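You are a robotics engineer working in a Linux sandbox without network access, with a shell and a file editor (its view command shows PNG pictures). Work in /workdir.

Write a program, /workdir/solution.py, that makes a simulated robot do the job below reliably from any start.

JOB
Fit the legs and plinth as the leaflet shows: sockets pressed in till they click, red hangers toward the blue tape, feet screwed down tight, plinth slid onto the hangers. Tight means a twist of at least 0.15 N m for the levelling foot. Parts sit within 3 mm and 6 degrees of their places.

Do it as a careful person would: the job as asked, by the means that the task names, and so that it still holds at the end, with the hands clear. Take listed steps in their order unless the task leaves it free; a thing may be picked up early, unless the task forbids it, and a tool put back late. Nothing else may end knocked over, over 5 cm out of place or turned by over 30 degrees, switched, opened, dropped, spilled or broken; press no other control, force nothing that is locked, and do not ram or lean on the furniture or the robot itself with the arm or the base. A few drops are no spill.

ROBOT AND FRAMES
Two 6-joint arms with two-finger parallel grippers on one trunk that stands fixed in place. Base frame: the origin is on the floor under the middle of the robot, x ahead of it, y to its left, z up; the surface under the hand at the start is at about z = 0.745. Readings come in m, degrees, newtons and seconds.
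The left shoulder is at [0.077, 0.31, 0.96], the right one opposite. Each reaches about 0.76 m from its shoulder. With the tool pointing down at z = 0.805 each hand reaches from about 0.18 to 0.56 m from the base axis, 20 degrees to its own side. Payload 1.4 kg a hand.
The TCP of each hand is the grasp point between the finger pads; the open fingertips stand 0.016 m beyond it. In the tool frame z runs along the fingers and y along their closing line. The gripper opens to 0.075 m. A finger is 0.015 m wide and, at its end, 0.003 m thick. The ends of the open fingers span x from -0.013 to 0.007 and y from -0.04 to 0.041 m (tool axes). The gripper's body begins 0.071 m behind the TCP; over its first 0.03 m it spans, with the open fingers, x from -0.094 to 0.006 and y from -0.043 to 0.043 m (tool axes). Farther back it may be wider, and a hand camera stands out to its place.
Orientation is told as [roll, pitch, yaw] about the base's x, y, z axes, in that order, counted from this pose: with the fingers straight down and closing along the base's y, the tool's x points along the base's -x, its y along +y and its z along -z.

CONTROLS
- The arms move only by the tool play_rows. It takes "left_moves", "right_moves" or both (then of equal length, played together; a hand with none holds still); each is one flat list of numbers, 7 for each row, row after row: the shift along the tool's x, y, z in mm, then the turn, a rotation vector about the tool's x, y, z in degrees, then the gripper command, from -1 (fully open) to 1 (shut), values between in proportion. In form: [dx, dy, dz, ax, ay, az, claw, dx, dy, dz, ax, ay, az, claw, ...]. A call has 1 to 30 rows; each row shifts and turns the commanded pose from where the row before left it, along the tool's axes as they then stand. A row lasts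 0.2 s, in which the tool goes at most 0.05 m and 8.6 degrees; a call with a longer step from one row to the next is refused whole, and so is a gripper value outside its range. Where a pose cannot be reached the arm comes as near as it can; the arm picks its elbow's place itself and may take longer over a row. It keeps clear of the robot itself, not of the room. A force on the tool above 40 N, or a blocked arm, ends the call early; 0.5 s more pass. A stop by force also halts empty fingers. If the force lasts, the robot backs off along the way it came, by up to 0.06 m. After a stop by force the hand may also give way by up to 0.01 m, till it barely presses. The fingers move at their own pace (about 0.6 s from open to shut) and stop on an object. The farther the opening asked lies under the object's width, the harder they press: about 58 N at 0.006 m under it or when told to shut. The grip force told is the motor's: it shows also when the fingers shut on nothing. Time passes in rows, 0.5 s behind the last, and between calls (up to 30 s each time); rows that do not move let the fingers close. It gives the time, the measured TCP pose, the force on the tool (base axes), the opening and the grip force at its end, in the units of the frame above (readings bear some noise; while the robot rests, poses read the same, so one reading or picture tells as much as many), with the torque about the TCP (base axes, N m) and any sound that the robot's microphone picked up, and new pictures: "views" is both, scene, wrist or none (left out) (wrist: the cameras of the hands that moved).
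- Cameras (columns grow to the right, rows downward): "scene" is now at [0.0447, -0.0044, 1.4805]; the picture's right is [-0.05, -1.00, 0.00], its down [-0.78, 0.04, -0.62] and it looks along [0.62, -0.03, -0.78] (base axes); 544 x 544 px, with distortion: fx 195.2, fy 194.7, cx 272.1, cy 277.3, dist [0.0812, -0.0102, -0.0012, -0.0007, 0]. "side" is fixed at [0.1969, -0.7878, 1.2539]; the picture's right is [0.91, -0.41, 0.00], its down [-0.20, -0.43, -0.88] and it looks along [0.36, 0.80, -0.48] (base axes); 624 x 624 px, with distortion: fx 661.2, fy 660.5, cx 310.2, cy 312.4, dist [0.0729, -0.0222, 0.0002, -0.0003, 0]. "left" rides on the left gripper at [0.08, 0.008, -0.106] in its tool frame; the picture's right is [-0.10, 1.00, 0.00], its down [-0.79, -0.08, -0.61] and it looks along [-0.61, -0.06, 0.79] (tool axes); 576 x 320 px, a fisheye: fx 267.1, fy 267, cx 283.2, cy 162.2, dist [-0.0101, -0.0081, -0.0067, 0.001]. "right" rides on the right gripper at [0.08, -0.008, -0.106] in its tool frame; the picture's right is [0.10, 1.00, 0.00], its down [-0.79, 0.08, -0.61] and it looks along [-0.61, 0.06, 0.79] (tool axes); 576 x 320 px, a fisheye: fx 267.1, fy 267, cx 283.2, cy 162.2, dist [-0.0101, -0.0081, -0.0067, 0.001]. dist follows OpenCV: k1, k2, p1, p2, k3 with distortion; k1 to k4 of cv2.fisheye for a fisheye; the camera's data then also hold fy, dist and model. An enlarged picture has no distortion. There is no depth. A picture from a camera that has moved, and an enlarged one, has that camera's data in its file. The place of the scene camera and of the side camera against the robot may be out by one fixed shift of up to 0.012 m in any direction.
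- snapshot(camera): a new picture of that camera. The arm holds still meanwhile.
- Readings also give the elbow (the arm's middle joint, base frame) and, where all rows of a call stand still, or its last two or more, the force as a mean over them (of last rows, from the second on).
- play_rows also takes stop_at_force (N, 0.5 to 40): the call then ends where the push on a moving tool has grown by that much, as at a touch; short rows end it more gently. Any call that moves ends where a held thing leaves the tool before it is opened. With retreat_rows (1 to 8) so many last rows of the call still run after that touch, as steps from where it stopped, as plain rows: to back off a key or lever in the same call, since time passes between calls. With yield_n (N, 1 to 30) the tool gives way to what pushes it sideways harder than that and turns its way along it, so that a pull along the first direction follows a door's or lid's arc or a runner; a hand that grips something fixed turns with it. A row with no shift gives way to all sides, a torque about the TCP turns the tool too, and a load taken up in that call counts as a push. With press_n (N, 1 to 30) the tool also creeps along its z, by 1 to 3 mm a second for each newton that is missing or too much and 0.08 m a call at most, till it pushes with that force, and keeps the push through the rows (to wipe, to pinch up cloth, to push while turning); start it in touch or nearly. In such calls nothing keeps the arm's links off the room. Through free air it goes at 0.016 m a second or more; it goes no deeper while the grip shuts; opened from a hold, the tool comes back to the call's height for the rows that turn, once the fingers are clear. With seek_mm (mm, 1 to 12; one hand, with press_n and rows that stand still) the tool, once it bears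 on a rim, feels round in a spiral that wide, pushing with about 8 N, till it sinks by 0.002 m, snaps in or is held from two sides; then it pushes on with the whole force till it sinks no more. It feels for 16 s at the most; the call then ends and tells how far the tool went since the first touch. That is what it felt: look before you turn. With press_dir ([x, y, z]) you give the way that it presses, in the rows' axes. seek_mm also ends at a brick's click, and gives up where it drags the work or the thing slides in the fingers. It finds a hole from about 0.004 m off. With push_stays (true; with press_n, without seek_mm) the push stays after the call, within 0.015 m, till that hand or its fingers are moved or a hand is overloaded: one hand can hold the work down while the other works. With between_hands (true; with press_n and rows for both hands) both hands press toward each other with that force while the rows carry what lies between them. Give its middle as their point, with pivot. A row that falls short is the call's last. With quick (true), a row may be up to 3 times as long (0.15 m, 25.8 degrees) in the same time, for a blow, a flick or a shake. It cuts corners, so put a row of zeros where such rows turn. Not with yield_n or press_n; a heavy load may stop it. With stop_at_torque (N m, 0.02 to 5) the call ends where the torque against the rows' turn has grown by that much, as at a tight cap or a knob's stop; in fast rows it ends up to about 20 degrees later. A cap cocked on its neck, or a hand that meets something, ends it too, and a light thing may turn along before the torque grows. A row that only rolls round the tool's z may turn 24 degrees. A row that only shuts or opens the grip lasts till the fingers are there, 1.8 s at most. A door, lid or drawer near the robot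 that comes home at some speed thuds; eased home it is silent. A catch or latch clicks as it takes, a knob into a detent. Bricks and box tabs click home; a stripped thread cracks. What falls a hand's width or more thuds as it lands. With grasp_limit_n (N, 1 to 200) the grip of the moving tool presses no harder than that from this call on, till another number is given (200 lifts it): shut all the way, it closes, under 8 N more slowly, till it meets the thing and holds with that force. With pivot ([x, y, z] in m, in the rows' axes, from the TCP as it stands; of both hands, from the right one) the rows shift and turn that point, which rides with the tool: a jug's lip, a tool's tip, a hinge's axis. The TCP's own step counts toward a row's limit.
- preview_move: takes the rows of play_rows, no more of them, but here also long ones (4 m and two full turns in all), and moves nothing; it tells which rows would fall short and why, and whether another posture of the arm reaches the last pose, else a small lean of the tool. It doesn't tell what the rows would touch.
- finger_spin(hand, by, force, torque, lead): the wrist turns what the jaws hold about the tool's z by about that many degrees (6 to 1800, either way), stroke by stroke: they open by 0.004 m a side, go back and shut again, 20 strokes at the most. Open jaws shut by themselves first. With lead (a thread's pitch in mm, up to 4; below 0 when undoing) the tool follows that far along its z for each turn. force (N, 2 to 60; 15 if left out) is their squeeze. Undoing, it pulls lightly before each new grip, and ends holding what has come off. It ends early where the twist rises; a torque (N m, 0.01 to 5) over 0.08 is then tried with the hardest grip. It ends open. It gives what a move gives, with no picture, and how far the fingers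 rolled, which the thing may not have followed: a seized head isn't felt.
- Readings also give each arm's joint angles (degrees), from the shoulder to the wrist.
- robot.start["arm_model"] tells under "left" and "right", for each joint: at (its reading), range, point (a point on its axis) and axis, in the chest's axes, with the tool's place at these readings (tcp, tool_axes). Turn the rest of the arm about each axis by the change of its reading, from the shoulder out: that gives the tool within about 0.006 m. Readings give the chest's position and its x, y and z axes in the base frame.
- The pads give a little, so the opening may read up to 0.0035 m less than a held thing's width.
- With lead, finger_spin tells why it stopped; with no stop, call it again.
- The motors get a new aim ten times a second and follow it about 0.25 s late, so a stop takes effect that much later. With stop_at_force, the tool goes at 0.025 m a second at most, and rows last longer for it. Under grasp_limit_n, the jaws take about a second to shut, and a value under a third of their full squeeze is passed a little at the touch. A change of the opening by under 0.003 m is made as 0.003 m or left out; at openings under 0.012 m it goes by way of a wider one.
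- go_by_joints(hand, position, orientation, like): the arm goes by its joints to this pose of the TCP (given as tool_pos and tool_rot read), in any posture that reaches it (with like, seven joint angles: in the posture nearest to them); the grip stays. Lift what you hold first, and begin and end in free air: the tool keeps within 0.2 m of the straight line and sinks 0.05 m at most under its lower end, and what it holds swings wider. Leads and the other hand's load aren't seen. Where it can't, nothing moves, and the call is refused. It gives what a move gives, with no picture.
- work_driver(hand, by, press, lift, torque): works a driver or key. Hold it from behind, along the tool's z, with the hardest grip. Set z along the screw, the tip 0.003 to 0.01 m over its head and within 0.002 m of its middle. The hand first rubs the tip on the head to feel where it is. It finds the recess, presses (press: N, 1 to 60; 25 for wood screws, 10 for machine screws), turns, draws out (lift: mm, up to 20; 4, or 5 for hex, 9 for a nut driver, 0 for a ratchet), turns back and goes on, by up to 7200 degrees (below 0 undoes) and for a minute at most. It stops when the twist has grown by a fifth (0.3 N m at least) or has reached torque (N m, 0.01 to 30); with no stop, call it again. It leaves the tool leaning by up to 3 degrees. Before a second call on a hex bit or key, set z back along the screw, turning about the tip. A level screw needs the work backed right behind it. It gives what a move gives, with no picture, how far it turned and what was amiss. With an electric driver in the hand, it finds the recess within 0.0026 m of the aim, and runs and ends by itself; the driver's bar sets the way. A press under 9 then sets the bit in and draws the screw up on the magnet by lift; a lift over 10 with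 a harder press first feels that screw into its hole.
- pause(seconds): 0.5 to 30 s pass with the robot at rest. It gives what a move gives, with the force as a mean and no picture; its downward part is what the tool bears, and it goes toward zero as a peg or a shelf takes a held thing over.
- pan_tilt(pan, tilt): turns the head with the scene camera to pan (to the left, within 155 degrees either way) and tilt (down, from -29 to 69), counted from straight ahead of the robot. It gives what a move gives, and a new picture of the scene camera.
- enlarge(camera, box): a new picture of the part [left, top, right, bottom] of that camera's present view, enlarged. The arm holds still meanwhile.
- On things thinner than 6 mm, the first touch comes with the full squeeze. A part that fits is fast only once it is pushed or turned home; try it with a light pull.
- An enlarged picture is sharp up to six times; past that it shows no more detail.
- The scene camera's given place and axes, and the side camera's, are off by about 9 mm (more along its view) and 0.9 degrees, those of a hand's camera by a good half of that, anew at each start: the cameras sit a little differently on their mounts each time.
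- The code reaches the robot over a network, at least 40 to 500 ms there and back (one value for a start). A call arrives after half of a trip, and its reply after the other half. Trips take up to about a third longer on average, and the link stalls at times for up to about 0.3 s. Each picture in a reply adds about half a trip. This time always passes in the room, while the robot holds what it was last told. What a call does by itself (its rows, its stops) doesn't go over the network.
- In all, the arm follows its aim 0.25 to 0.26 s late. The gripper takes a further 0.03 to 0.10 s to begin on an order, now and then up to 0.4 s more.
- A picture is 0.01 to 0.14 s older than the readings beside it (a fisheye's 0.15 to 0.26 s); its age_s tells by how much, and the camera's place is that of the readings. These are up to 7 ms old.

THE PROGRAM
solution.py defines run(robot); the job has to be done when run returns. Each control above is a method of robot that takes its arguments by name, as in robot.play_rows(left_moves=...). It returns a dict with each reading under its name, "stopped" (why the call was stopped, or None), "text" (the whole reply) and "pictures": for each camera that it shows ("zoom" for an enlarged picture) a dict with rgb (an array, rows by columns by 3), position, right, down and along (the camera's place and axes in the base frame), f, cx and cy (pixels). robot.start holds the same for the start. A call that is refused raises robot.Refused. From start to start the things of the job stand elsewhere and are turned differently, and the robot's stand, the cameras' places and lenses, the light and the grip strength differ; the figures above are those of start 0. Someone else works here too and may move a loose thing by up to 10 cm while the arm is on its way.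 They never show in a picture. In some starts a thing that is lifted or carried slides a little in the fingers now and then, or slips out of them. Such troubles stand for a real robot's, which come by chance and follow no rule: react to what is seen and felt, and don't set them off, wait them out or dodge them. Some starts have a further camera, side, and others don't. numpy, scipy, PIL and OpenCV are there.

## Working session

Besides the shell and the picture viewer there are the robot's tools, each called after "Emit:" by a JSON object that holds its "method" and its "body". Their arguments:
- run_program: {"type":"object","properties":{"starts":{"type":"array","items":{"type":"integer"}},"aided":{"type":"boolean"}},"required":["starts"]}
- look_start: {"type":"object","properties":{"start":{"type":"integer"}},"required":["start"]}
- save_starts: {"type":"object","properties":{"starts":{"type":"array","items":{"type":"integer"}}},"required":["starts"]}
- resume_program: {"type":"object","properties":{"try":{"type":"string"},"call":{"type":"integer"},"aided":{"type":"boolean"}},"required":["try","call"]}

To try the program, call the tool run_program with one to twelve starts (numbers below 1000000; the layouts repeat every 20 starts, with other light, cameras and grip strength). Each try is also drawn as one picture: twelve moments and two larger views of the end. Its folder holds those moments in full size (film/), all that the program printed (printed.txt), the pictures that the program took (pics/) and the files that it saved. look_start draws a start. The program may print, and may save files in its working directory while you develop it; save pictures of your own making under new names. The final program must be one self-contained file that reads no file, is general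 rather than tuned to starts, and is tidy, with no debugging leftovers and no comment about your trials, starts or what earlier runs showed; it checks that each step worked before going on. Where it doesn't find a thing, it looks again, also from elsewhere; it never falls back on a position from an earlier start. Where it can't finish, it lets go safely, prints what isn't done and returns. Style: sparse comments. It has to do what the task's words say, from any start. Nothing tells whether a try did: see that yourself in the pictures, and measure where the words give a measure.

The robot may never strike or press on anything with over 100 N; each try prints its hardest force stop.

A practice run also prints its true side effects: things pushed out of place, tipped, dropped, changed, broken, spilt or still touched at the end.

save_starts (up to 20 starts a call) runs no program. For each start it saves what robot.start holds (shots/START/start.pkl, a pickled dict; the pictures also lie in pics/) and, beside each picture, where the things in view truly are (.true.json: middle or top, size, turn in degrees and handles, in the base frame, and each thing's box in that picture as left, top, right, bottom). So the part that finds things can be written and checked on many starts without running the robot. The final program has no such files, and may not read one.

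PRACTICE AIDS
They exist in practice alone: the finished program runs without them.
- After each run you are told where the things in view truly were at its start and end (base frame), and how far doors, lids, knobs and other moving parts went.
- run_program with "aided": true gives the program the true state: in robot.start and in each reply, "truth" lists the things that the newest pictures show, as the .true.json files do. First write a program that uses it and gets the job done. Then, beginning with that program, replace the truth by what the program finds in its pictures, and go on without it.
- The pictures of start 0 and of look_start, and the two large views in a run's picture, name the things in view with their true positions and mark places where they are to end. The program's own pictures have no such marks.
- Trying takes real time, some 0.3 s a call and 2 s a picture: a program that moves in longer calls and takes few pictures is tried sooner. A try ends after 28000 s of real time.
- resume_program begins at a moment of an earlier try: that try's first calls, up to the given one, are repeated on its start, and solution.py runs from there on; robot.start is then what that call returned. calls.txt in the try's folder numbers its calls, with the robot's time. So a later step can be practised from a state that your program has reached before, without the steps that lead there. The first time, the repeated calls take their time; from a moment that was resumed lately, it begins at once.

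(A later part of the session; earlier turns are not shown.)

```bash
cd /workdir && cat src/h_hands.py src/d_arm.py
```

```text
# ---------------------------------------------------------------- looking, taking and putting down

def viewpoint(target, distance, yaw, lean, cant):
    """The tool pose at which the hand's camera has the target just beside the fingers."""
    T = pointing((0, 0, 0), yaw, lean, cant)
    return moved(T, target - apply(T, np.array([0.08, 0, -0.106]) + distance * np.array([-0.37, 0, 0.93])))


def ready(arm):
    return pointing((0.27, 0.33 * SIDE[arm.hand], 0.98), 10 * SIDE[arm.hand], 8)


def backed(tool, distance):
    """The tool drawn up from a part, with no shift along the fingers' closing line."""
    return moved(tool, unit(UP - tool[:3, 1] * tool[2, 1]) * distance)


def standoff(thing, tool):
    """How far the tool has to rise for its fingertips to be clear of the thing."""
    tips = apply(tool, [[7 * MM, 0, 16 * MM], [-4 * MM, 0, 16 * MM]])[:, 2].min()
    return max(35 * MM, apply(thing.T, thing.kind.shape.corners)[:, 2].max() - tips + 14 * MM)


class Hands:
    """One arm works at a time, while the other waits beside the robot."""

    def __init__(self, robot):
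        self.scene = Scene(robot)
        self.arms = [Arm(robot, hand) for hand in SIDE]
        self.plan = Planner(self.scene, self.arms)
        self.arm = self.held = self.H = self.held_width = None

    def go(self, orders, **options):
        stop = self.arm.play(orders, **options)
        if self.held and self.arm.width < self.held_width - 6 * MM:
            self.held = None
            raise Trouble("the part has slipped out")
        if stop and stop != "out of reach":
            raise Trouble(stop)

    def glide(self, T, step=15 * MM):
        self.go(line(self.arm.ordered, self.arm.aim(T), step, 6))

    def outline(self):
        """Balls round the hand and what it holds."""
        balls = hand_balls(self.arm.hand, self.arm.width, max(self.arm.width, 0.0375 * (1 - self.arm.claw)))
        if self.held:
            P = apply(self.H, self.held.kind.shape.points[::5])
            balls = np.r_[balls, np.c_[P, np.zeros(len(P))]]
        return balls

    def travel(self, goal):
        arm = self.arm
        for _ in range(3):
            up, over = self.plan.way(arm, arm.pose, goal, self.outline(), self.plan.bulk(self.held))
            start = arm.aim(up)
            self.go(line(arm.ordered, start, 25 * MM) + arm.swing(start, arm.aim(over)) + line(arm.aim(over), arm.aim(goal), 20 * MM))
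            miss = offset(arm.pose, goal)
            if size(miss[:3]) < 20 * MM and size(miss[3:]) < 0.15:
                return
        raise Trouble("the arm cannot get there")

    def park(self, arm):
        side = SIDE[arm.hand]
        if arm is self.arm:
            self.travel(ready(arm))
        arm.play(arm.swing(arm.ordered, pointing((0.1, 0.53 * side, 0.98), 80 * side)))
        self.arm = None

    def use(self, arm):
        if arm is not self.arm:
            if self.arm:
                self.park(self.arm)
            arm.play(arm.swing(arm.ordered, ready(arm)))
            self.arm = arm

    def survey(self):
        if self.arm:
            self.park(self.arm)
        self.scene.survey()
        dbg_scene(self.scene)  #DBG

    def calibrate(self, arm):
        """Finds how the hand's camera sits, from the fingers, and how the arm is bent, from views of the floor."""
        self.use(arm)
        side, board, bulk = SIDE[arm.hand], self.scene.board.T, self.plan.bulk()
        arm.errors, arm.sightings = np.zeros(len(ERROR_SPREAD)), []
        for i, (yaw, lean, dx, dy) in enumerate(((35, 20, -0.05, 0.06), (-85, 15, -0.05, 0), (-25, 38, 0.03, -0.03), (-30, 5, -0.08, 0.05))):
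            changes = np.array(list(itertools.product((0, 0.04, 0.08), (0, -15, 15, 30), (0, -10, 10, 20), (0, -15, 15, -30, 30))))
            tools = np.array([viewpoint(board[:3, 3] + [dx, dy * side, 0], 0.25 + d, (yaw + y) * side, lean + a, c)
                              for d, y, a, c in changes])
            cost = np.abs(changes) @ [30, 0.05, 0.1, 0.05] + np.maximum(0, 12 - freedom(arm, tools))
            cost[bulk.room(tools, self.outline(), 0.03) < 0.028] += 50
            self.travel(tools[cost.argmin()])
            if i == 0:
                view = arm.look(around(apply(arm.pose, list(itertools.product([0], (-0.042, 0.042), (0.016, -0.02)))), 0.012))
                view.T = arm.mount
                guesses = deeper([np.eye(4)], view, 3 * MM, range(-9, 10))
                found = search(finger_shape(arm.width), guesses, [view], spread(10, 0.3), (), 16 * MM, 5)
                dbg("fingers", view, finger_shape(arm.width), np.eye(4), found)  #DBG
                arm.mount = inv(found.T) @ arm.mount
            view = arm.look(around(apply(board, BOARD.shape.corners), 0.03))
            shape, blockers = self.scene.assembly(), self.blockers(self.scene.loose)
            found = hunt(shape, board, view, spread(10, 3.5, arm.pose, board), blockers)
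            if not found.good(0.8):
                found = max(found, hunt(shape, board, view, spread(20, 6, arm.pose, board), blockers, 10), key=lambda f: f.merit)
            dbg("calibrate", view, shape, board, found)  #DBG
            if found.good(0.75):
                arm.learn(found.T, board)
        log("errors", arm.errors)  #DBG
        self.park(arm)
        return len(arm.sightings) >= 3

    def blockers(self, things):
        near = [thing.blocker() for thing in things if thing is not self.held and size(thing.middle - self.arm.pose[:3, 3]) < 0.3]
        held = [(self.held.kind.shape.solids, self.arm.pose @ self.H, 1.5 * MM)] if self.held else []
        return [self.arm.blocker()] + held + near

    def locate(self, thing):
        """Finds a loose part from the hand, and its neighbours with it."""
        scene, kind, T = self.scene, thing.kind, thing.T
        view = self.arm.look(around(apply(T, kind.shape.corners), 0.045))
        blockers = self.blockers([other for other in scene.loose + scene.fitted if other is not thing]) + [scene.leaflet.blocker()]
        prior = spread(6, 5)
        found, centre, yaw = Fit(T), pose(None, thing.middle), 3 if kind is PLINTH else 7
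        for guess, tilt in ((scene.settled(kind, T), 1), (T, 6)):
            if not found.good(0.87):
                seen = hunt(kind.shape, guess, view, spread([6, 6, 2.5], [tilt, tilt, yaw], centre, guess), blockers)
                found = max(found, seen, key=lambda f: f.merit)
        if not found.good(0.82):
            turns = [R for rest in kind.rests + LEANING for R in kind.lying(rest, 15)]
            guesses = [scene.grounded(kind.shape, moved(R, thing.middle - apply(R, kind.shape.middle))) for R in turns]
            found = max(found, search(kind.shape, guesses, [view], prior, blockers, 22 * MM, 12), key=lambda f: f.support * f.good())
        dbg("locate " + kind.name, view, kind.shape, T, found, blockers)  #DBG
        if not found.good(0.7, 40):
            raise Trouble(f"the {kind.name} is not where it was")
        thing.T = nearest_alike(kind, right_way_round(kind, found.T, view, blockers), T)
        for other in scene.loose:
            if other is not thing and view.inside(view.project(other.middle)):
                blockers = self.blockers([t for t in scene.loose + scene.fitted if t is not other])
                seen = search(other.kind.shape, [other.T] + tilts(other.kind, other.T, 9), [view], prior, blockers, 8 * MM)
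                if seen.good(0.85, 60):
                    other.T = seen.T

    def take(self, move, force=200):
        """Lowers the open hand round a part that it has just seen, and grips."""
        arm, thing = self.arm, move.thing
        tool = thing.T @ move.G
        self.glide(backed(tool, standoff(thing, tool) - 10 * MM))
        arm.settle(backed(tool, standoff(thing, tool) - 10 * MM), 2 * MM, 1)
        self.go(line(arm.ordered, nudged(arm.ordered, offset(arm.pose, tool)), 10 * MM))
        arm.settle(tool, 1.2 * MM, 2)
        miss = inv(arm.pose) @ tool
        arm.grip(0, grasp_limit_n=force)
        log("  take", mmdeg(offset(np.eye(4), miss)), "width", arm.width / MM, move.width / MM)  #DBG
        if not -5 * MM < arm.width - move.width < 3 * MM or size(miss[:3, 3]) > 8 * MM:
            self.open(thing, move.width)
            raise Trouble(f"the {thing.kind.name} is not in the fingers")
        self.held, self.held_width = thing, arm.width
        self.H = moved(inv(move.G), miss[:3, 3] * [1, 0, 1])

    def over(self, move):
        tool = move.thing.T @ move.G
        return lifted(move.arm, backed(tool, standoff(move.thing, tool)))

    def hover(self, move):
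        self.use(move.arm)
        self.arm.claw = opening(move.width + PLAY)
        self.travel(self.over(move))

    def hidden_share(self, thing, arm, tool):
        others = [other.blocker() for other in self.scene.loose + self.scene.fitted + [self.scene.leaflet] if other is not thing]
        return covered(apply(thing.T, thing.kind.shape.points[::8]), tool @ arm.mount, others).mean()

    def look_out(self, thing, arms):
        """Takes a hand to where its camera has a clear view of the thing."""
        tools = np.array([viewpoint(thing.middle, distance, yaw, lean, 0)
                          for distance in (0.2, 0.25) for yaw in range(-180, 180, 20) for lean in (-15, 0, 15, 30, 45)])
        options = []
        for arm in arms:
            cost = strain(arm, tools) + crowding(self.plan.bulk().room(tools, hand_balls(arm.hand, 0.03, 0.075), 0.03) - 12 * MM)
            options += [(cost[i] + 30 * self.hidden_share(thing, arm, tools[i]), arm, tools[i]) for i in np.argsort(cost)[:25]]
        cost, arm, tool = min(options, key=lambda o: o[0])
        if cost == np.inf:
            raise Trouble(f"the {thing.kind.name} is out of the hands' sight")
        self.use(arm)
        self.travel(tool)

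    def fetch(self, move):
        """Picks up the part. Returns False if it lies so differently that the move has to be planned anew."""
        thing = move.thing
        thing.T = move.start
        hidden = self.hidden_share(thing, move.arm, self.over(move)) > 0.4
        if hidden:
            self.look_out(thing, [move.arm])
        else:
            self.hover(move)
        self.locate(thing)
        change = offset(move.start @ move.G, thing.T @ move.G)
        balls, bulk = hand_balls(move.arm.hand, move.width, move.width + PLAY), self.plan.bulk(thing)
        if size(change[:3]) > 12 * MM or size(change[3:]) > 0.2 or freedom(self.arm, thing.T @ move.G) < 2:
            return False
        if bulk.room(thing.T @ move.G, balls) < -2 * MM:
            return False
        if hidden:
            self.hover(move)
        self.take(move)
        tool = self.arm.pose
        self.glide(lifted(self.arm, backed(tool, 0.03)), 10 * MM)
        return True

    def in_hand(self, view):
        """Measures how the held part lies between the pads."""
        arm, shape = self.arm, self.held.kind.shape
        T, blockers = arm.pose @ self.H, [arm.blocker()]
        found = hunt(shape, T, view, spread([3.5, 1.2, 3.5], [1.2, 5, 1.2], arm.pose @ PAD, T), blockers)
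        if not found.good(0.78):
            found = max(found, hunt(shape, T, view, spread([7, 1.5, 8], [3, 18, 2], arm.pose @ PAD, T), blockers, 10), key=lambda f: f.merit)
        dbg("in hand", view, shape, T, found, blockers)  #DBG
        if found.good(0.6):
            self.H = inv(arm.pose) @ found.T

    def held_corners(self):
        return around(apply(self.arm.pose @ self.H, self.held.kind.shape.corners), 0.012)

    def open(self, thing, width):
        """Lets go where the arm stands, with no push left in it, and draws back."""
        arm = self.arm
        arm.play(line(arm.ordered, arm.read, 10 * MM))
        self.held = None
        arm.grip(width + PLAY)
        tool = arm.pose
        clear = backed(tool, standoff(thing, tool))
        self.go(line(arm.ordered, arm.aim(backed(tool, 0.02)), 8 * MM) + line(arm.aim(backed(tool, 0.02)), arm.aim(lifted(arm, clear))))

    def put_down(self, T):
        arm, thing = self.arm, self.held
        above = raised(T, 0.03) @ inv(self.H)
        self.travel(lifted(arm, above))
        self.in_hand(arm.look(self.held_corners()))
        tool = T @ inv(self.H)
        if freedom(arm, tool) < 0 or self.plan.bulk(thing).room(tool, hand_balls(arm.hand, arm.width, arm.width)) < -4 * MM:
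            tool = arm.pose
            T = self.scene.grounded(thing.kind.shape, tool @ self.H)
            tool = T @ inv(self.H)
        self.glide(raised(tool, 7 * MM), 10 * MM)
        arm.settle(raised(tool, 7 * MM), 1.5 * MM, 2)
        down = raised(arm.ordered, -10 * MM)
        self.go(line(arm.ordered, down, 2.5 * MM) + [arm.pushing(down, -UP * force, self.H[:3, 3]) for force in (1, 2, 3, 3)])
        log("  put down", mmdeg(offset(T, arm.pose @ self.H)))  #DBG
        thing.T = raised(arm.pose @ self.H, T[2, 3] - (arm.pose @ self.H)[2, 3])
        self.open(thing, self.held_width + 1 * MM)

    def set_aside(self):
        """Puts the held part down on a free spot, the right way up if that can be done."""
        thing, arm, bulk = self.held, self.arm, self.plan.bulk(self.held)
        kind, best = thing.kind, (np.inf, None)
        grips = Grips(kind, [arm], [(inv(self.H), arm.width, 0)])
        for rests in (kind.rests[:1], kind.rests):
            for T, cost in self.plan.spots(kind, [R for rest in rests for R in kind.lying(rest, 30)], bulk):
                rate = grips.rate(T, bulk).ravel()
                best = min(best, (rate.min() + cost, T @ kind.same[rate.argmin()]), key=lambda b: b[0])
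            if best[0] < np.inf:
                return self.put_down(best[1])
        self.put_down(self.scene.grounded(kind.shape, arm.pose @ self.H))


# ---------------------------------------------------------------- the arms

SIDE = {"left": 1, "right": -1}
DOWN = np.diag([-1.0, 1, -1, 1])
UPPER_ARM, FOREARM, WRIST_LINK, WRIST_TO_TCP = 0.264, (0.245, 0.06), 0.074, (0.044, 0, 0.1663)
JOINT_LOW, JOINT_HIGH = np.array([-140, -88, 24, -88, -88, -118]), np.array([140, 118, 170, 88, 88, 118])
STIFFNESS = np.array([80, 80, 80, 9.5, 9.5, 9.5])
# Joint offsets and sag (degrees), base shift (mm), tool shift (mm) and tool turn (degrees).
ERROR_SPREAD = np.array([2, 0.7, 0.7, 2.5, 2.5, 3] + [0.01, 0.2, 0.3, 0.7, 0.7, 0.7] + [12, 12, 3] + [1] * 3 + [0.4] * 3)


def pointing(p, yaw=0.0, lean=0.0, cant=0.0):
    """A tool pose that points down, leaning its tip forward by `lean` and leftward by `cant`."""
    return pose(rot("z", yaw) @ rot("y", -lean) @ rot("x", cant) @ DOWN, p)


def links(hand, q):
    """The frames of the six joints, and the tool's."""
    steps = (shift(0.06, 0.3 * SIDE[hand], 0.96) @ rot("z", q[0]), shift(0.02) @ rot("y", q[1]),
             shift(z=UPPER_ARM) @ rot("y", q[2] - 90), shift(FOREARM[0], 0, FOREARM[1]) @ rot("y", q[3] - 90),
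             shift(z=-WRIST_LINK) @ rot("x", q[4]), DOWN @ rot("z", q[5]), shift(*WRIST_TO_TCP))
    return list(itertools.accumulate(steps, np.matmul))


def joints(hand, T):
    """Joint angles for one tool pose or a stack of them; beyond reach the elbow is straight."""
    x, y, z, p = (T[..., :3, i] for i in range(4))
    w = p - T[..., :3, :3] @ WRIST_TO_TCP - [0.06, 0.3 * SIDE[hand], 0.96]
    azimuth = np.arctan2(w[..., 1], w[..., 0])
    c, s = np.cos(azimuth), np.sin(azimuth)
    across = [v[..., 1] * c - v[..., 0] * s for v in (x, y, z)]
    lean = np.arctan2(z[..., 0] * c + z[..., 1] * s, -z[..., 2])
    out = np.hypot(w[..., 0], w[..., 1]) - 0.02 - WRIST_LINK * np.sin(lean)
    up = w[..., 2] + WRIST_LINK * np.cos(lean)
    a, b, d = UPPER_ARM, math.hypot(*FOREARM), np.hypot(out, up)
    shoulder = np.arctan2(out, up) - np.arccos(np.clip((a * a + d * d - b * b) / (2 * a * d), -1, 1))
    elbow = math.atan2(FOREARM[1], FOREARM[0]) + np.arccos(np.clip((d * d - a * a - b * b) / (2 * a * b), -1, 1))
    return np.degrees(np.stack([azimuth, shoulder, elbow, math.pi - lean - shoulder - elbow,
                                np.arcsin(np.clip(across[2], -1, 1)), np.arctan2(across[0], across[1])], -1))


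def joint_axes(frames):
    return np.array([F[:3, i] for F, i in zip(frames, (2, 1, 1, 1, 0, 2))]), np.array([F[:3, 3] for F in frames[:6]])


def torques(frames, force, at, twist=(0, 0, 0)):
    """What each joint has to give for a force through a point of the tool, and a twist."""
    axes, points = joint_axes(frames)
    return (axes * (np.cross(apply(frames[6], at) - points, force) + twist)).sum(1)


def slack(q):
    """Degrees to the nearest joint limit."""
    return np.minimum(q - JOINT_LOW, JOINT_HIGH - q).min(-1)


def line(A, B, step=30 * MM, degrees=7):
    x = offset(A, B)
    n = max(1, math.ceil(max(size(x[:3]) / step, math.degrees(size(x[3:])) / degrees)))
    return [nudged(A, x * (i + 1) / n) for i in range(n)]


def opening(width):
    return float(np.clip(1 - width / 0.0375, -1, 1))


class Arm:
    """One arm. Poses are true ones in the room unless they are called read or ordered."""

    def __init__(self, robot, hand):
        self.robot, self.hand, self.claw = robot, hand, -1.0
        self.heard, self.adrift = "", False
        self.errors, self.sightings = np.zeros(len(ERROR_SPREAD)), []
        self.note(robot.start)
        self.ordered, self.lens = self.read, robot.start["pictures"][hand]
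        self.mount = inv(self.read) @ camera_pose(self.lens)

    def note(self, reply):
        R = Rotation.from_euler("xyz", reply[self.hand + "_tool_rot"], degrees=True).as_matrix()
        self.read = pose(R, reply[self.hand + "_tool_pos"]) @ DOWN
        self.width, self.reply = reply[self.hand + "_width"], reply
        self.heard += reply.get("heard") or ""
        self.force = np.array(reply.get(self.hand + "_mean force", reply[self.hand + "_ft_force"]))  #DBG

    def true(self, read, errors=None):
        e = self.errors if errors is None else errors
        q = joints(self.hand, read)
        frames = links(self.hand, q)
        lever = torques(frames, UP, (-0.04, 0, -0.11))
        bent = links(self.hand, q + e[:6] + e[6:12] * lever * 10)[6]
        return moved(nudged(read, offset(frames[6], bent)), e[12:15] * MM) @ pose(turn(np.radians(e[18:])), e[15:18] * MM)

    def aim(self, T):
        """The reading at which the tool truly is at T."""
        read = T
        for _ in range(3):
            read = nudged(read, offset(self.true(read), T))
        return read

    @property
    def pose(self):
        return self.true(self.read)

    def learn(self, seen, known):
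        """Refines the errors from a thing whose pose is known and has just been seen."""
        self.sightings.append((self.read, known @ inv(seen) @ self.pose))
        scatter = np.r_[[1.2 * MM] * 3, np.radians([0.3] * 3)]

        def misses(x):
            return np.concatenate([x] + [offset(self.true(read, x * ERROR_SPREAD), T) / scatter
                                         for read, T in self.sightings])

        best = least_squares(misses, self.errors / ERROR_SPREAD, loss="soft_l1", f_scale=2, max_nfev=12)
        self.errors = best.x * ERROR_SPREAD

    def look(self, points):
        return enlarged(self.robot, self.hand, self.lens, self.pose @ self.mount, points, 190)

    def blocker(self):
        return hand_solids(self.width), self.pose, 1 * MM

    def play(self, orders, **options):
        """Runs through ordered poses, one a row. Returns why it stopped, if it did."""
        orders, stop = [T for A, B in zip([self.ordered] + orders, orders) for T in line(A, B, 48 * MM, 8.4)], None
        for i in range(0, len(orders), 30):
            rows = []
            for T in orders[i:i + 30]:
                step, self.ordered = inv(self.ordered) @ T, T
                rows += [*step[:3, 3] / MM, *np.degrees(turn_of(step)), self.claw]
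            reply = self.robot.play_rows(**{self.hand + "_moves": [float(v) for v in rows]}, **options)
            self.note(reply)
            stop = reply["stopped"] or ("out of reach" if "out of reach" in reply["text"] else None)
            if stop:
                break
        if stop or self.adrift:
            self.rest()
        return stop

    def rest(self):
        """Orders the pose that is read: after a stop it is not known what the robot holds to."""
        self.ordered, self.adrift = self.read, True
        euler = Rotation.from_matrix((self.read @ DOWN)[:3, :3]).as_euler("xyz", degrees=True)
        try:
            self.note(self.robot.go_by_joints(hand=self.hand, position=self.read[:3, 3].tolist(), orientation=euler.tolist(),
                                              like=self.reply[self.hand + "_joint angles"]))
            self.adrift = bool(self.reply["stopped"])
        except self.robot.Refused as refusal:
            log("      ! rest refused", refusal)  #DBG

    def swing(self, start, goal):
        """Ordered poses that lead from one to another by the joints, where the arm is never out of reach."""
        a, b = joints(self.hand, start), joints(self.hand, goal)
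        stops = [links(self.hand, a + (b - a) * t)[6] for t in np.linspace(0, 1, 2 + int(np.abs(b - a).max() / 7.5))[1:-1]]
        return stops + [goal]

    def pushing(self, order, force, at=(0, 0, 0), twist=(0, 0, 0)):
        """The order under which the soft joints, held at `order`, give just this force and twist."""
        q = joints(self.hand, order)
        return links(self.hand, q + np.degrees(torques(links(self.hand, q), force, at, twist) / STIFFNESS))[6]

    def settle(self, T, tolerance=1.0 * MM, tries=3):
        """Works off what the soft joints leave between the reading and T."""
        goal = self.aim(T)
        for _ in range(tries):
            miss = offset(self.read, goal)
            if size(miss[:3]) < tolerance and size(miss[3:]) < 12 * tolerance:
                break
            self.play(line(self.ordered, nudged(self.ordered, miss)))

    def grip(self, width, **options):
        self.claw = opening(width)
        self.play([self.ordered] * 3, **options)
```

```bash
cd /workdir && cat src/g_plan.py src/e_kinds.py
```

```text
# ---------------------------------------------------------------- choosing grips and ways

PAD = shift(1.5 * MM, 0, 10 * MM)
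PLAY = 13 * MM
# Where the pads meet each part (mm), the yaw of their closing line, the width there (mm) and a cost.
CONTACTS = {
    SOCKET: [((0, 0, 13.5), 0, 34.5, 0), ((0, 0, 2), 0, 50, 8)],
    POST: [((0, 0, 48), 0, 26, 0), ((0, 0, 64), 0, 26, 1), ((0, 0, 32), 0, 26, 1), ((0, 0, 15), 0, 26, 2)],
    HANGER: [((0, 0, 12), 90, 34.9, 0), ((0, 0, 12), -90, 34.9, 0), ((0, 7.7, 12), 0, 50.2, 2), ((0, 7.7, 12), 180, 50.2, 2)],
    FOOT: [((0, 0, 22), 0, 42.4, 0)],
    PLINTH: [((x, 8, 72), yaw, 16, abs(x) / 25) for x in (0, 25, -25, 50, -50) for yaw in (0, 180)],
}
MARGINS = {TRAY: 0, BOARD: 0, TRUNK: 0, LEAFLET: 8 * MM}
MAT = (0.016, 0.0)
REGRIP = 7.0


class Bulk:
    """Things as boxes, to tell how much room they leave."""

    def __init__(self, things, margin=None):
        self.boxes = []
        for thing in things:
            grow = MARGINS.get(thing.kind, 1.5 * MM if thing.place else 3 * MM) if margin is None else margin
            for centre, half, radius in thing.kind.boxes:
                T = thing.T @ pose(None, centre)
                self.boxes.append((T, half, radius, grow, np.abs(T[:3, :3]) @ (half + [radius, radius, 0]) + grow))

    def gap(self, P, radii=0.0, reach=10 * MM, over=None):
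        """The least gap, up to `reach`, that each set of balls leaves. With `over`, all lower than that is left out."""
        flat, radii = P.reshape(-1, 3), np.broadcast_to(radii, P.shape[:-1]).ravel()
        gaps = np.full(len(flat), float(reach)) if over is not None else np.minimum(flat[:, 2] - TABLE_Z - radii, reach)
        for T, half, radius, grow, extent in self.boxes:
            if over is not None and T[2, 3] + extent[2] < over:
                continue
            near = np.nonzero(np.abs(flat[:, 1] - T[1, 3]) < extent[1] + reach + radii)[0]
            near = near[(np.abs(flat[near] - T[:3, 3]) < extent + reach + radii[near, None]).all(1)]
            x, y, z = (np.abs((flat[near] - T[:3, 3]) @ T[:3, :3]) - half).T
            side = np.hypot(np.maximum(x, 0), np.maximum(y, 0)) + np.minimum(np.maximum(x, y), 0) - radius
            apart = np.hypot(np.maximum(side, 0), np.maximum(z, 0)) + np.minimum(np.maximum(side, z), 0)
            gaps[near] = np.minimum(gaps[near], apart - grow - radii[near])
        return gaps.reshape(P.shape[:-1]).min(-1)

    def room(self, tools, balls, reach=10 * MM):
        """The gap that the hand leaves at each tool pose."""
        tools = np.asarray(tools)
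        return self.gap(balls[..., :3] @ np.swapaxes(tools[..., :3, :3], -1, -2) + tools[..., None, :3, 3], balls[..., 3], reach)


def freedom(arm, tools, rise=0.0):
    """Roughly the degrees that the arm has left to its nearest limit."""
    tools = np.array(tools)
    tools[..., :3, 3] += UP * rise - arm.errors[12:15] * MM
    q = joints(arm.hand, tools) - arm.errors[:6]
    return np.minimum(slack(q), (q[..., 2] - 28) / 1.6)


def strain(arm, tools, rise=0.0):
    """The cost of the arm's posture at each tool pose, and a little above it."""
    free = np.minimum(freedom(arm, tools), freedom(arm, tools, rise))
    lean = np.degrees(np.arccos(np.clip(-np.asarray(tools)[..., 2, 2], -1, 1)))
    return np.where((free > 3) & (lean < 72), (lean / 22)**2 + (np.maximum(0, 20 - free) / 7)**2, np.inf)


def crowding(gap):
    return np.where(gap > 0.8 * MM, (np.maximum(0, 8 * MM - gap) / (4 * MM))**2, np.inf)


def lifted(arm, T, z=None):
    """T at the height z, drawn in and leaned as far as the elbow and the wrist demand."""
    T = T if z is None else raised(T, z - T[2, 3])
    for _ in range(15):
        q = joints(arm.hand, T) - arm.errors[:6]
        inward = unit([0.06 - T[0, 3], 0.3 * SIDE[arm.hand] - T[1, 3], 0])
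        T = nudged(T, np.r_[inward * 6 * MM * (q[2] < 36), np.cross(UP, inward) * 0.03 * (q[3] > 84)])
    return T


class Grips:
    """Tool poses in a part's axes, each with the turns that make no difference to the part."""

    def __init__(self, kind, arms, rows=None):
        if rows is None:
            own = Bulk([Thing(kind, shift(z=1))], 0)
            rows = [(shift(*np.array(point) * MM) @ rot("z", yaw) @ rot("y", tilt) @ DOWN @ inv(PAD), width * MM, cost)
                    for point, yaw, width, cost in CONTACTS[kind] for tilt in np.arange(-180, 180, 7.5)]
            rows = [r for r in rows if own.room(raised(r[0], 1), hand_balls("left", r[1], r[1] + PLAY)) > 1 * MM]
        self.kind, self.arms = kind, arms
        self.tools = kind.same @ np.array([r[0] for r in rows])[:, None]
        self.widths, self.costs = np.array([r[1:] for r in rows]).T
        self.dislike = np.zeros((len(arms),) + self.tools.shape[:2])
        self.balls = {arm: np.array([hand_balls(arm.hand, w, w + PLAY) for w in self.widths]) for arm in arms}

    def strains(self, arm, T, fitting):
        tools = T @ self.tools
        cost = strain(arm, tools, TOUCH[self.kind] + 15 * MM if fitting else 30 * MM) + self.costs[:, None]
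        if fitting:
            sight = np.degrees(np.arccos(np.clip(0.61 * tools[..., 2, 0] - 0.79 * tools[..., 2, 2], -1, 1)))
            cost = 2 * cost + (np.maximum(0, sight - 55) / 8)**2
        if fitting and self.kind is SOCKET:
            wrist = tools[..., :2, 3] + tools[..., :2, :3] @ [-0.044, 0, -0.22]
            cost += (np.linalg.norm(wrist - T[:2, 3], axis=-1) / 0.05)**2
        if fitting and self.kind is FOOT:
            cost += (8 / np.maximum(np.isfinite(cost).sum(1, keepdims=True), 0.5))**2
        return np.where(cost < 40, cost, np.inf)

    def rate(self, T, bulk, fitting=False):
        """The cost of holding the part at T, by arm, grip and turn."""
        costs = np.array([self.strains(arm, T, fitting) for arm in self.arms]) + self.dislike
        for arm, cost in zip(self.arms, costs):
            grip, spin = np.nonzero(np.isfinite(cost))
            if len(grip):
                cost[grip, spin] += crowding(bulk.room(T @ self.tools[grip, spin], self.balls[arm][grip]))
        return costs


class Move:
    """Take the thing, its pose being counted as `start`, with the tool at G in its axes, and bring it to `goal`."""

    def __init__(self, cost, arm=None, thing=None, start=None, G=None, width=None, goal=None, last=True):
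        self.cost, self.arm, self.thing, self.start = cost, arm, thing, start
        self.G, self.width, self.goal, self.last = G, width, goal, last


def cheapest(moves):
    return min(moves, key=lambda m: m.cost, default=Move(np.inf))


class Planner:
    def __init__(self, scene, arms):
        self.scene, self.arms = scene, arms
        self.grips = {kind: Grips(kind, arms) for kind in PARTS}
        self.dice = np.random.default_rng(0)

    def bulk(self, *without):
        return Bulk([thing for thing in self.scene.things if thing not in without] + [Thing(TRUNK, np.eye(4))])

    def vary(self, amount):
        """Shuffles the costs of the grips, so that what has just failed is not planned again."""
        for grips in self.grips.values():
            arms, tools, spins = grips.dislike.shape
            grips.dislike = amount * (self.dice.random((arms, 1, 1)) + self.dice.random((arms, tools, 1)) + self.dice.random((arms, 1, spins)))

    def spots(self, kind, turns, bulk, keep_clear=None):
        """Level, roomy poses to put a part down at, with a cost. With keep_clear, away from the floor and from that."""
        scene, found = self.scene, []
        grid = [(x, y, 0) for x in np.arange(-0.125, 0.13, 0.03) for y in np.arange(-0.48, 0.481, 0.03)]
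        grid = apply(scene.tray.T, [p for p in grid if abs(p[0] - MAT[0]) > 0.15 or abs(p[1] - MAT[1]) > 0.165])
        if keep_clear is None:
            grid = np.r_[grid, apply(scene.board.T, [(x * MM, y * MM, 0) for x in (-20, 0, 20) for y in (-85, -50, -12, 30, 70)])]
        grid[:, 2] = scene.ground(grid)
        tall = bulk.gap(grid[:, None] + UP * 0.025, 0, 0.1, over=0.78)
        far = [np.hypot(grid[:, 0] - 0.06, grid[:, 1] - 0.3 * SIDE[arm.hand]) for arm in self.arms]
        left, right = (np.maximum(np.abs(d - 0.35) - 0.06, 0) / 0.04 for d in far)
        outer = [np.abs(d - 0.47) / 0.02 for d in far] * (len(turns) > 12 and keep_clear is None)
        for R in turns:
            R = moved(R, -apply(R, kind.shape.middle))
            R = raised(R, -apply(R, kind.shape.corners)[:, 2].min())
            P = apply(R, kind.shape.points[::5])
            under = P[P[:, 2] < 6 * MM] * [1, 1, 0]
            rim = grid[:, None] + under + unit(under) * 10 * MM
            fine = np.ptp(scene.ground(rim.reshape(-1, 3)).reshape(len(grid), -1), axis=1) == 0
            for z in set(grid[fine, 2]):
                here = fine & (grid[:, 2] == z)
                fine[here] = bulk.gap(grid[here, None] + P, 0, 12 * MM, over=z + 3 * MM) > 9 * MM
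            if keep_clear is not None and fine.any():
                fine[fine] = keep_clear.gap(grid[fine, None] + P, 0, 0.04, over=0) > 0.035
            cost = np.where(fine, (0.1 - tall) / 0.025, np.inf)
            chosen = set()
            for ease in (left + right, 2 * left, 2 * right):
                first = np.argmin(cost + ease)
                chosen |= {first, np.argmin(cost + ease + 9 * (np.linalg.norm(grid - grid[first], axis=1) < 0.06))}
            chosen |= {np.argmin(cost + ease) for ease in outer}
            found += [(moved(R, grid[i]), cost[i] / 2) for i in sorted(chosen) if fine[i]]
        return found

    def route(self, thing, goals, bulk, fitting, turns=()):
        """The first move of the cheapest way to one of the goals, perhaps by way of putting the thing down."""
        grips = self.grips[thing.kind]
        start = grips.rate(thing.T, bulk)
        if not goals or not np.isfinite(start).any():
            return Move(np.inf)
        stops = goals + self.spots(thing.kind, turns, bulk) if len(turns) else goals
        rates = [grips.rate(T, bulk, fitting and i < len(goals)) for i, (T, _) in enumerate(stops)]
        holding, extra = np.array([r.min(-1) for r in rates]), np.array([cost for _, cost in stops])
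        ending = np.arange(len(stops)) < len(goals)
        onward = np.where(ending, extra, np.inf)
        for _ in range(3):
            in_hand = (holding + onward[:, None, None]).min(0)
            onward = np.where(ending, extra, (holding + in_hand).min((1, 2)) + extra + REGRIP * (1 + (thing.kind is FOOT)))
        total = start.min(-1) + holding + onward[:, None, None]
        stop, arm, grip = np.unravel_index(total.argmin(), total.shape)
        taken, put = start[arm, grip].argmin(), rates[stop][arm, grip].argmin()
        G = grips.tools[grip, put]
        return Move(total.min(), self.arms[arm], thing, thing.T @ grips.tools[grip, taken] @ inv(G), G, grips.widths[grip],
                    stops[stop][0], ending[stop])

    def intruders(self, kind, T, margin):
        """The loose things that lie where a thing of this kind is to be."""
        bulk = Bulk([Thing(kind, T)], margin)
        return [thing for thing in self.scene.loose if bulk.gap(apply(thing.T, thing.kind.shape.points), over=0) < 0]

    def out_of_the_way(self, thing, *boards):
        kind, bulk = thing.kind, self.bulk(thing)
        keep_clear = Bulk([Thing(BOARD, T) for T in (self.scene.board.T, *boards)] + [thing], 10 * MM)
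        for rests in (kind.rests[:1], kind.rests):
            goals = self.spots(kind, [T for rest in rests for T in kind.lying(rest, 30)], bulk, keep_clear)
            move = self.route(thing, goals, bulk, False)
            if move.cost < np.inf:
                break
        move.last = False
        return move

    def towards(self, place, begun=None):
        """The next move that brings a part to the place, or clears the way for one."""
        kind, seat = place.kind, self.scene.board.T @ place.T
        things = [thing for thing in self.scene.loose if thing.kind is kind]
        for thing in self.intruders(kind, seat, 6 * MM):
            if thing.kind is not kind or len(things) > 1:
                return self.out_of_the_way(thing)
        best = cheapest(self.route(thing, [(seat, 0)], self.bulk(thing), True) for thing in things)
        things.sort(key=lambda t: self.grips[kind].rate(t.T, self.bulk(t)).min() + 3 * (t.T[2, 2] < 0.9) - 9 * (t is begun))
        for rests, enough in ((kind.rests[:1], REGRIP + 5), (kind.rests, np.inf)):
            turns = [T for rest in rests for T in kind.lying(rest, 15 if len(kind.same) > 2 and len(rests) == 1 else 30)]
            for thing in things:
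                if best.cost < enough:
                    return best
                move = self.route(thing, [(seat, 0)], self.bulk(thing), True, turns)
                best = cheapest([best, move])
                if move.cost < np.inf:
                    return best
        return best if best.cost < np.inf else self.make_room(things, seat)

    def make_room(self, things, seat):
        """Moves a neighbour that keeps the hand from the parts or from their place."""
        wanted = []
        for T, thing in [(seat, None)] + [(thing.T, thing) for thing in things]:
            def rate(*without):
                return self.grips[things[0].kind].rate(T, self.bulk(thing, *without), thing is None).min()

            now, alone = min(rate(), 50), rate(*self.scene.loose)
            for other in self.scene.loose:
                apart = size(other.middle - T[:3, 3])
                if other is not thing and apart < 0.22 and alone < now - 3:
                    wanted.append((min(rate(other), 50) - now + 10 * apart, other))
        for _, other in sorted(wanted, key=lambda w: w[0]):
            move = self.out_of_the_way(other)
            if move.cost < np.inf:
                return move
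        return Move(np.inf)

    def hold_for(self, thing, *poses, fitting=False):
        """The best grip on a fitted thing, good also with the floor at each of the given poses."""
        grips = self.grips[thing.kind]
        cost = grips.rate(thing.T, self.bulk(thing), fitting)
        for T in poses:
            cost += [grips.strains(arm, T @ thing.place.at, False) for arm in self.arms]
        arm, grip, spin = np.unravel_index(cost.argmin(), cost.shape)
        return Move(cost.min(), self.arms[arm], thing, thing.T, grips.tools[grip, spin], grips.widths[grip])

    def better_board(self):
        """Poses of the floor at which the rest of the work is much easier than now, the best first."""
        scene, now = self.scene, self.scene.board.T
        todo = [p for p in scene.places if not p.done and p.kind in (SOCKET, FOOT, PLINTH)]

        def effort(B):
            return sum(min(60, *(self.grips[p.kind].strains(arm, B @ p.T, True).min() for arm in self.arms)) * max(1, p.tries) for p in todo)

        present, found = effort(now), []
        fixed, rim = Bulk([scene.tray, scene.leaflet]), BOARD.shape.points[:170] - UP * 0.012
        for dx, dy, yaw in itertools.product(np.arange(-0.1, 0.03, 0.02), np.arange(-0.04, 0.05, 0.02), range(-30, 31, 10)):
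            B = moved(now, [dx, dy, 0]) @ rot("z", yaw)
            price = 8 + math.hypot(dx, dy) / 0.03 + abs(yaw) / 8
            on_mat = np.abs(apply(inv(scene.tray.T), B[:3, 3])[:2] - MAT).max() < 0.085
            if on_mat and price + len(todo) < present and fixed.gap(apply(B, rim), over=TRAY_Z + 3 * MM) > 6 * MM:
                found.append((effort(B) + price, B))
        log("  board effort", present, min([cost for cost, _ in found], default=0))  #DBG
        return [B for cost, B in sorted(found, key=lambda f: f[0])[:12] if cost < present]

    def way(self, arm, start, goal, balls, bulk):
        """Two raised poses between which the arm can swing clear of everything."""
        best = None
        for z in np.arange(min(start[2, 3], goal[2, 3]), 1.06, 0.02):
            a, b = (lifted(arm, T, z) if z > T[2, 3] + 1e-6 else T for T in (start, goal))
            qa, qb = joints(arm.hand, a), joints(arm.hand, b)
            tools = [links(arm.hand, qa + (qb - qa) * t)[6] for t in np.linspace(0, 1, 3 + int(np.abs(qb - qa).max() / 4))]
            gaps = bulk.room(tools, balls, 20 * MM)
            wanted = np.minimum(18 * MM, 8 * MM + 0.3 * np.linalg.norm(np.array(tools)[:, :3, 3] - goal[:3, 3], axis=1))
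            short = (wanted - gaps).max()
            if best is None or short < best[0] - 1 * MM:
                best = short, a, b
            if short <= 0:
                break
        return best[1:]

    def stroke(self, foot):
        """The arm, the grip and the span of yaw (degrees) that turn a foot the farthest clockwise in one go."""
        grips, bulk, best = self.grips[FOOT], self.bulk(foot), (0, None, None, 0)
        T = pose(None, foot.T[:3, 3])
        for arm, costs in zip(self.arms, grips.rate(T, bulk)):
            for tools, cost in zip(grips.tools, costs):
                for first in np.nonzero(np.isfinite(cost))[0]:
                    run = cost[first - np.arange(11)]
                    worth = np.arange(11) / (4 + np.maximum.accumulate(run))
                    if worth.max() > best[0]:
                        best = worth.max(), arm, tools[first], 15 * worth.argmax()
        return best[1:]


# ---------------------------------------------------------------- the kinds of things

def about(T, point):
    """The turn T made about a point (mm) instead of the origin."""
    p = np.array(point) * MM
    return pose(None, p) @ T @ pose(None, -p)


class Kind:
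    """bulk: boxes x0, x1, y0, y1, z0, z1, rounded upright edges (mm). rests: how it can lie, the usual way first.
    same: turns that leave it as it is."""

    def __init__(self, name, shape, bulk, number=1, colour=None, rests=(), same=(np.eye(4),)):
        self.name, self.shape, self.number, self.colour = name, shape, number, colour
        self.rests, self.same = list(rests), np.array(same)
        bulk = np.array(bulk, float) * MM
        self.boxes = [(np.mean(b[:6].reshape(3, 2), 1), np.diff(b[:6].reshape(3, 2))[:, 0] / 2 - [b[6], b[6], 0], b[6])
                      for b in bulk]

    def lying(self, rest, step):
        """All the different ways of lying as `rest` does, at yaw steps of about `step` degrees."""
        upright = abs(rest[2, 2]) > 0.99
        period = 360 / len(self.same) if upright and self.same[-1][2, 2] > 0 else 360
        return [rot("z", yaw) @ rest for yaw in np.arange(0, period, step)]


def spun(n):
    return [rot("z", 360 * i / n) for i in range(n)]


SOCKET = Kind("socket", socket_shape(), [(-25, 25, -25, 25, -10, 3.9, 0), (-17.25, 17.25, -17.25, 17.25, 0, 25.8, 0)], 4, "grey",
              [np.eye(4), rot("y", 109.5), rot("y", 180)], spun(4))
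POST = Kind("post", post_shape(), [(-13, 13, -13, 13, 0, 78, 0)], 4, "grey",
            [np.eye(4), rot("y", 90), rot("y", 180)], spun(4))
HANGER = Kind("hanger", hanger_shape(), [(-17.45, 17.45, -17.45, 17.45, 0, 16, 0), (-13.8, 13.8, 17, 32.8, 0, 16, 0)], 2, "red",
              [np.eye(4), rot("y", 90), rot("x", 90), rot("x", -90)], [np.eye(4), about(rot("y", 180), (0, 0, 8))])
FOOT = Kind("foot", foot_shape(), [(-21.2, 21.2, -21.2, 21.2, 14, 28.8, 21.2), (-7.5, 7.5, -7.5, 7.5, 0, 14, 7.5)], 4, "grey",
            [np.eye(4), rot("y", 45), rot("y", 90), rot("y", 180)], spun(24))
PLINTH = Kind("plinth", plinth_shape(), [(-134, 134, 0, 16, 0, 88, 0), (67, 103, -8.3, 0, 22, 50, 0), (-103, -67, -8.3, 0, 22, 50, 0)],
              1, "green", [np.eye(4), rot("x", 90), rot("x", -90)])
PARTS = (SOCKET, POST, HANGER, FOOT, PLINTH)
BOARD = Kind("floor", board_shape(), [(-134, 134, -120, 120, -20, 0, 0)])
TRAY = tray_shape()
TRAY = Kind("tray", TRAY, [(*np.c_[c.min(0), c.max(0)].ravel() / MM, 0) for c in TRAY.boxes])
LEAFLET = Kind("leaflet", leaflet_shape(), [(0, 300, -210, 210, -5, 0, 0)])
TRUNK = Kind("trunk", None, [(-200, 165, -400, 400, 0, 885, 0)])
# How high over its seat each part first touches.
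TOUCH = {SOCKET: 10 * MM, POST: 21.9 * MM, HANGER: 56.1 * MM, FOOT: 14.8 * MM, PLINTH: 19.5 * MM}


def nearest_alike(kind, T, like):
    """Of the poses that are all one to the part at T, that nearest to `like`."""
    if kind is FOOT:
        axis = np.cross(like[:3, 2], T[:3, 2])
        return pose(turn(unit(axis) * math.radians(angle(like[:3, 2], T[:3, 2]))) @ like[:3, :3], T[:3, 3])
    return max(T @ kind.same, key=lambda F: np.trace(F[:3, :3] @ like[:3, :3].T))


class Thing:
    def __init__(self, kind, T):
        self.kind, self.T, self.place = kind, T, None

    @property
    def middle(self):
        return apply(self.T, self.kind.shape.middle)

    def blocker(self, grow=0.5 * MM):
        return self.kind.shape.solids, self.T, grow


class Place:
    """Where a part belongs (T) and where it has got to (at), in the floor's axes, and what it goes onto."""

    def __init__(self, kind, seat, z, base=None):
        self.kind, self.T, self.base = kind, shift(*np.r_[seat, z] * MM), base
        self.thing, self.at, self.done, self.tries = None, self.T, False, 0

    @property
    def height(self):
        return self.at[2, 3] - self.T[2, 3]

    def fill(self, thing, height):
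        self.thing, self.at, thing.place = thing, raised(self.T, max(0, height)), self

    def clear(self):
        self.thing.place = None
        self.thing, self.at, self.done = None, self.T, False


def places():
    sockets = [Place(SOCKET, seat, 0) for seat in SEATS]
    posts = [Place(POST, seat, 3.9, socket) for seat, socket in zip(SEATS, sockets)]
    hangers = [Place(HANGER, seat, 25.8, post) for seat, post in zip(SEATS[:2], posts)]
    feet = [Place(FOOT, seat, 67.1, post) for seat, post in zip(SEATS, posts)]
    return sockets + posts + hangers + feet + [Place(PLINTH, (0, 85.35), 0)]
```

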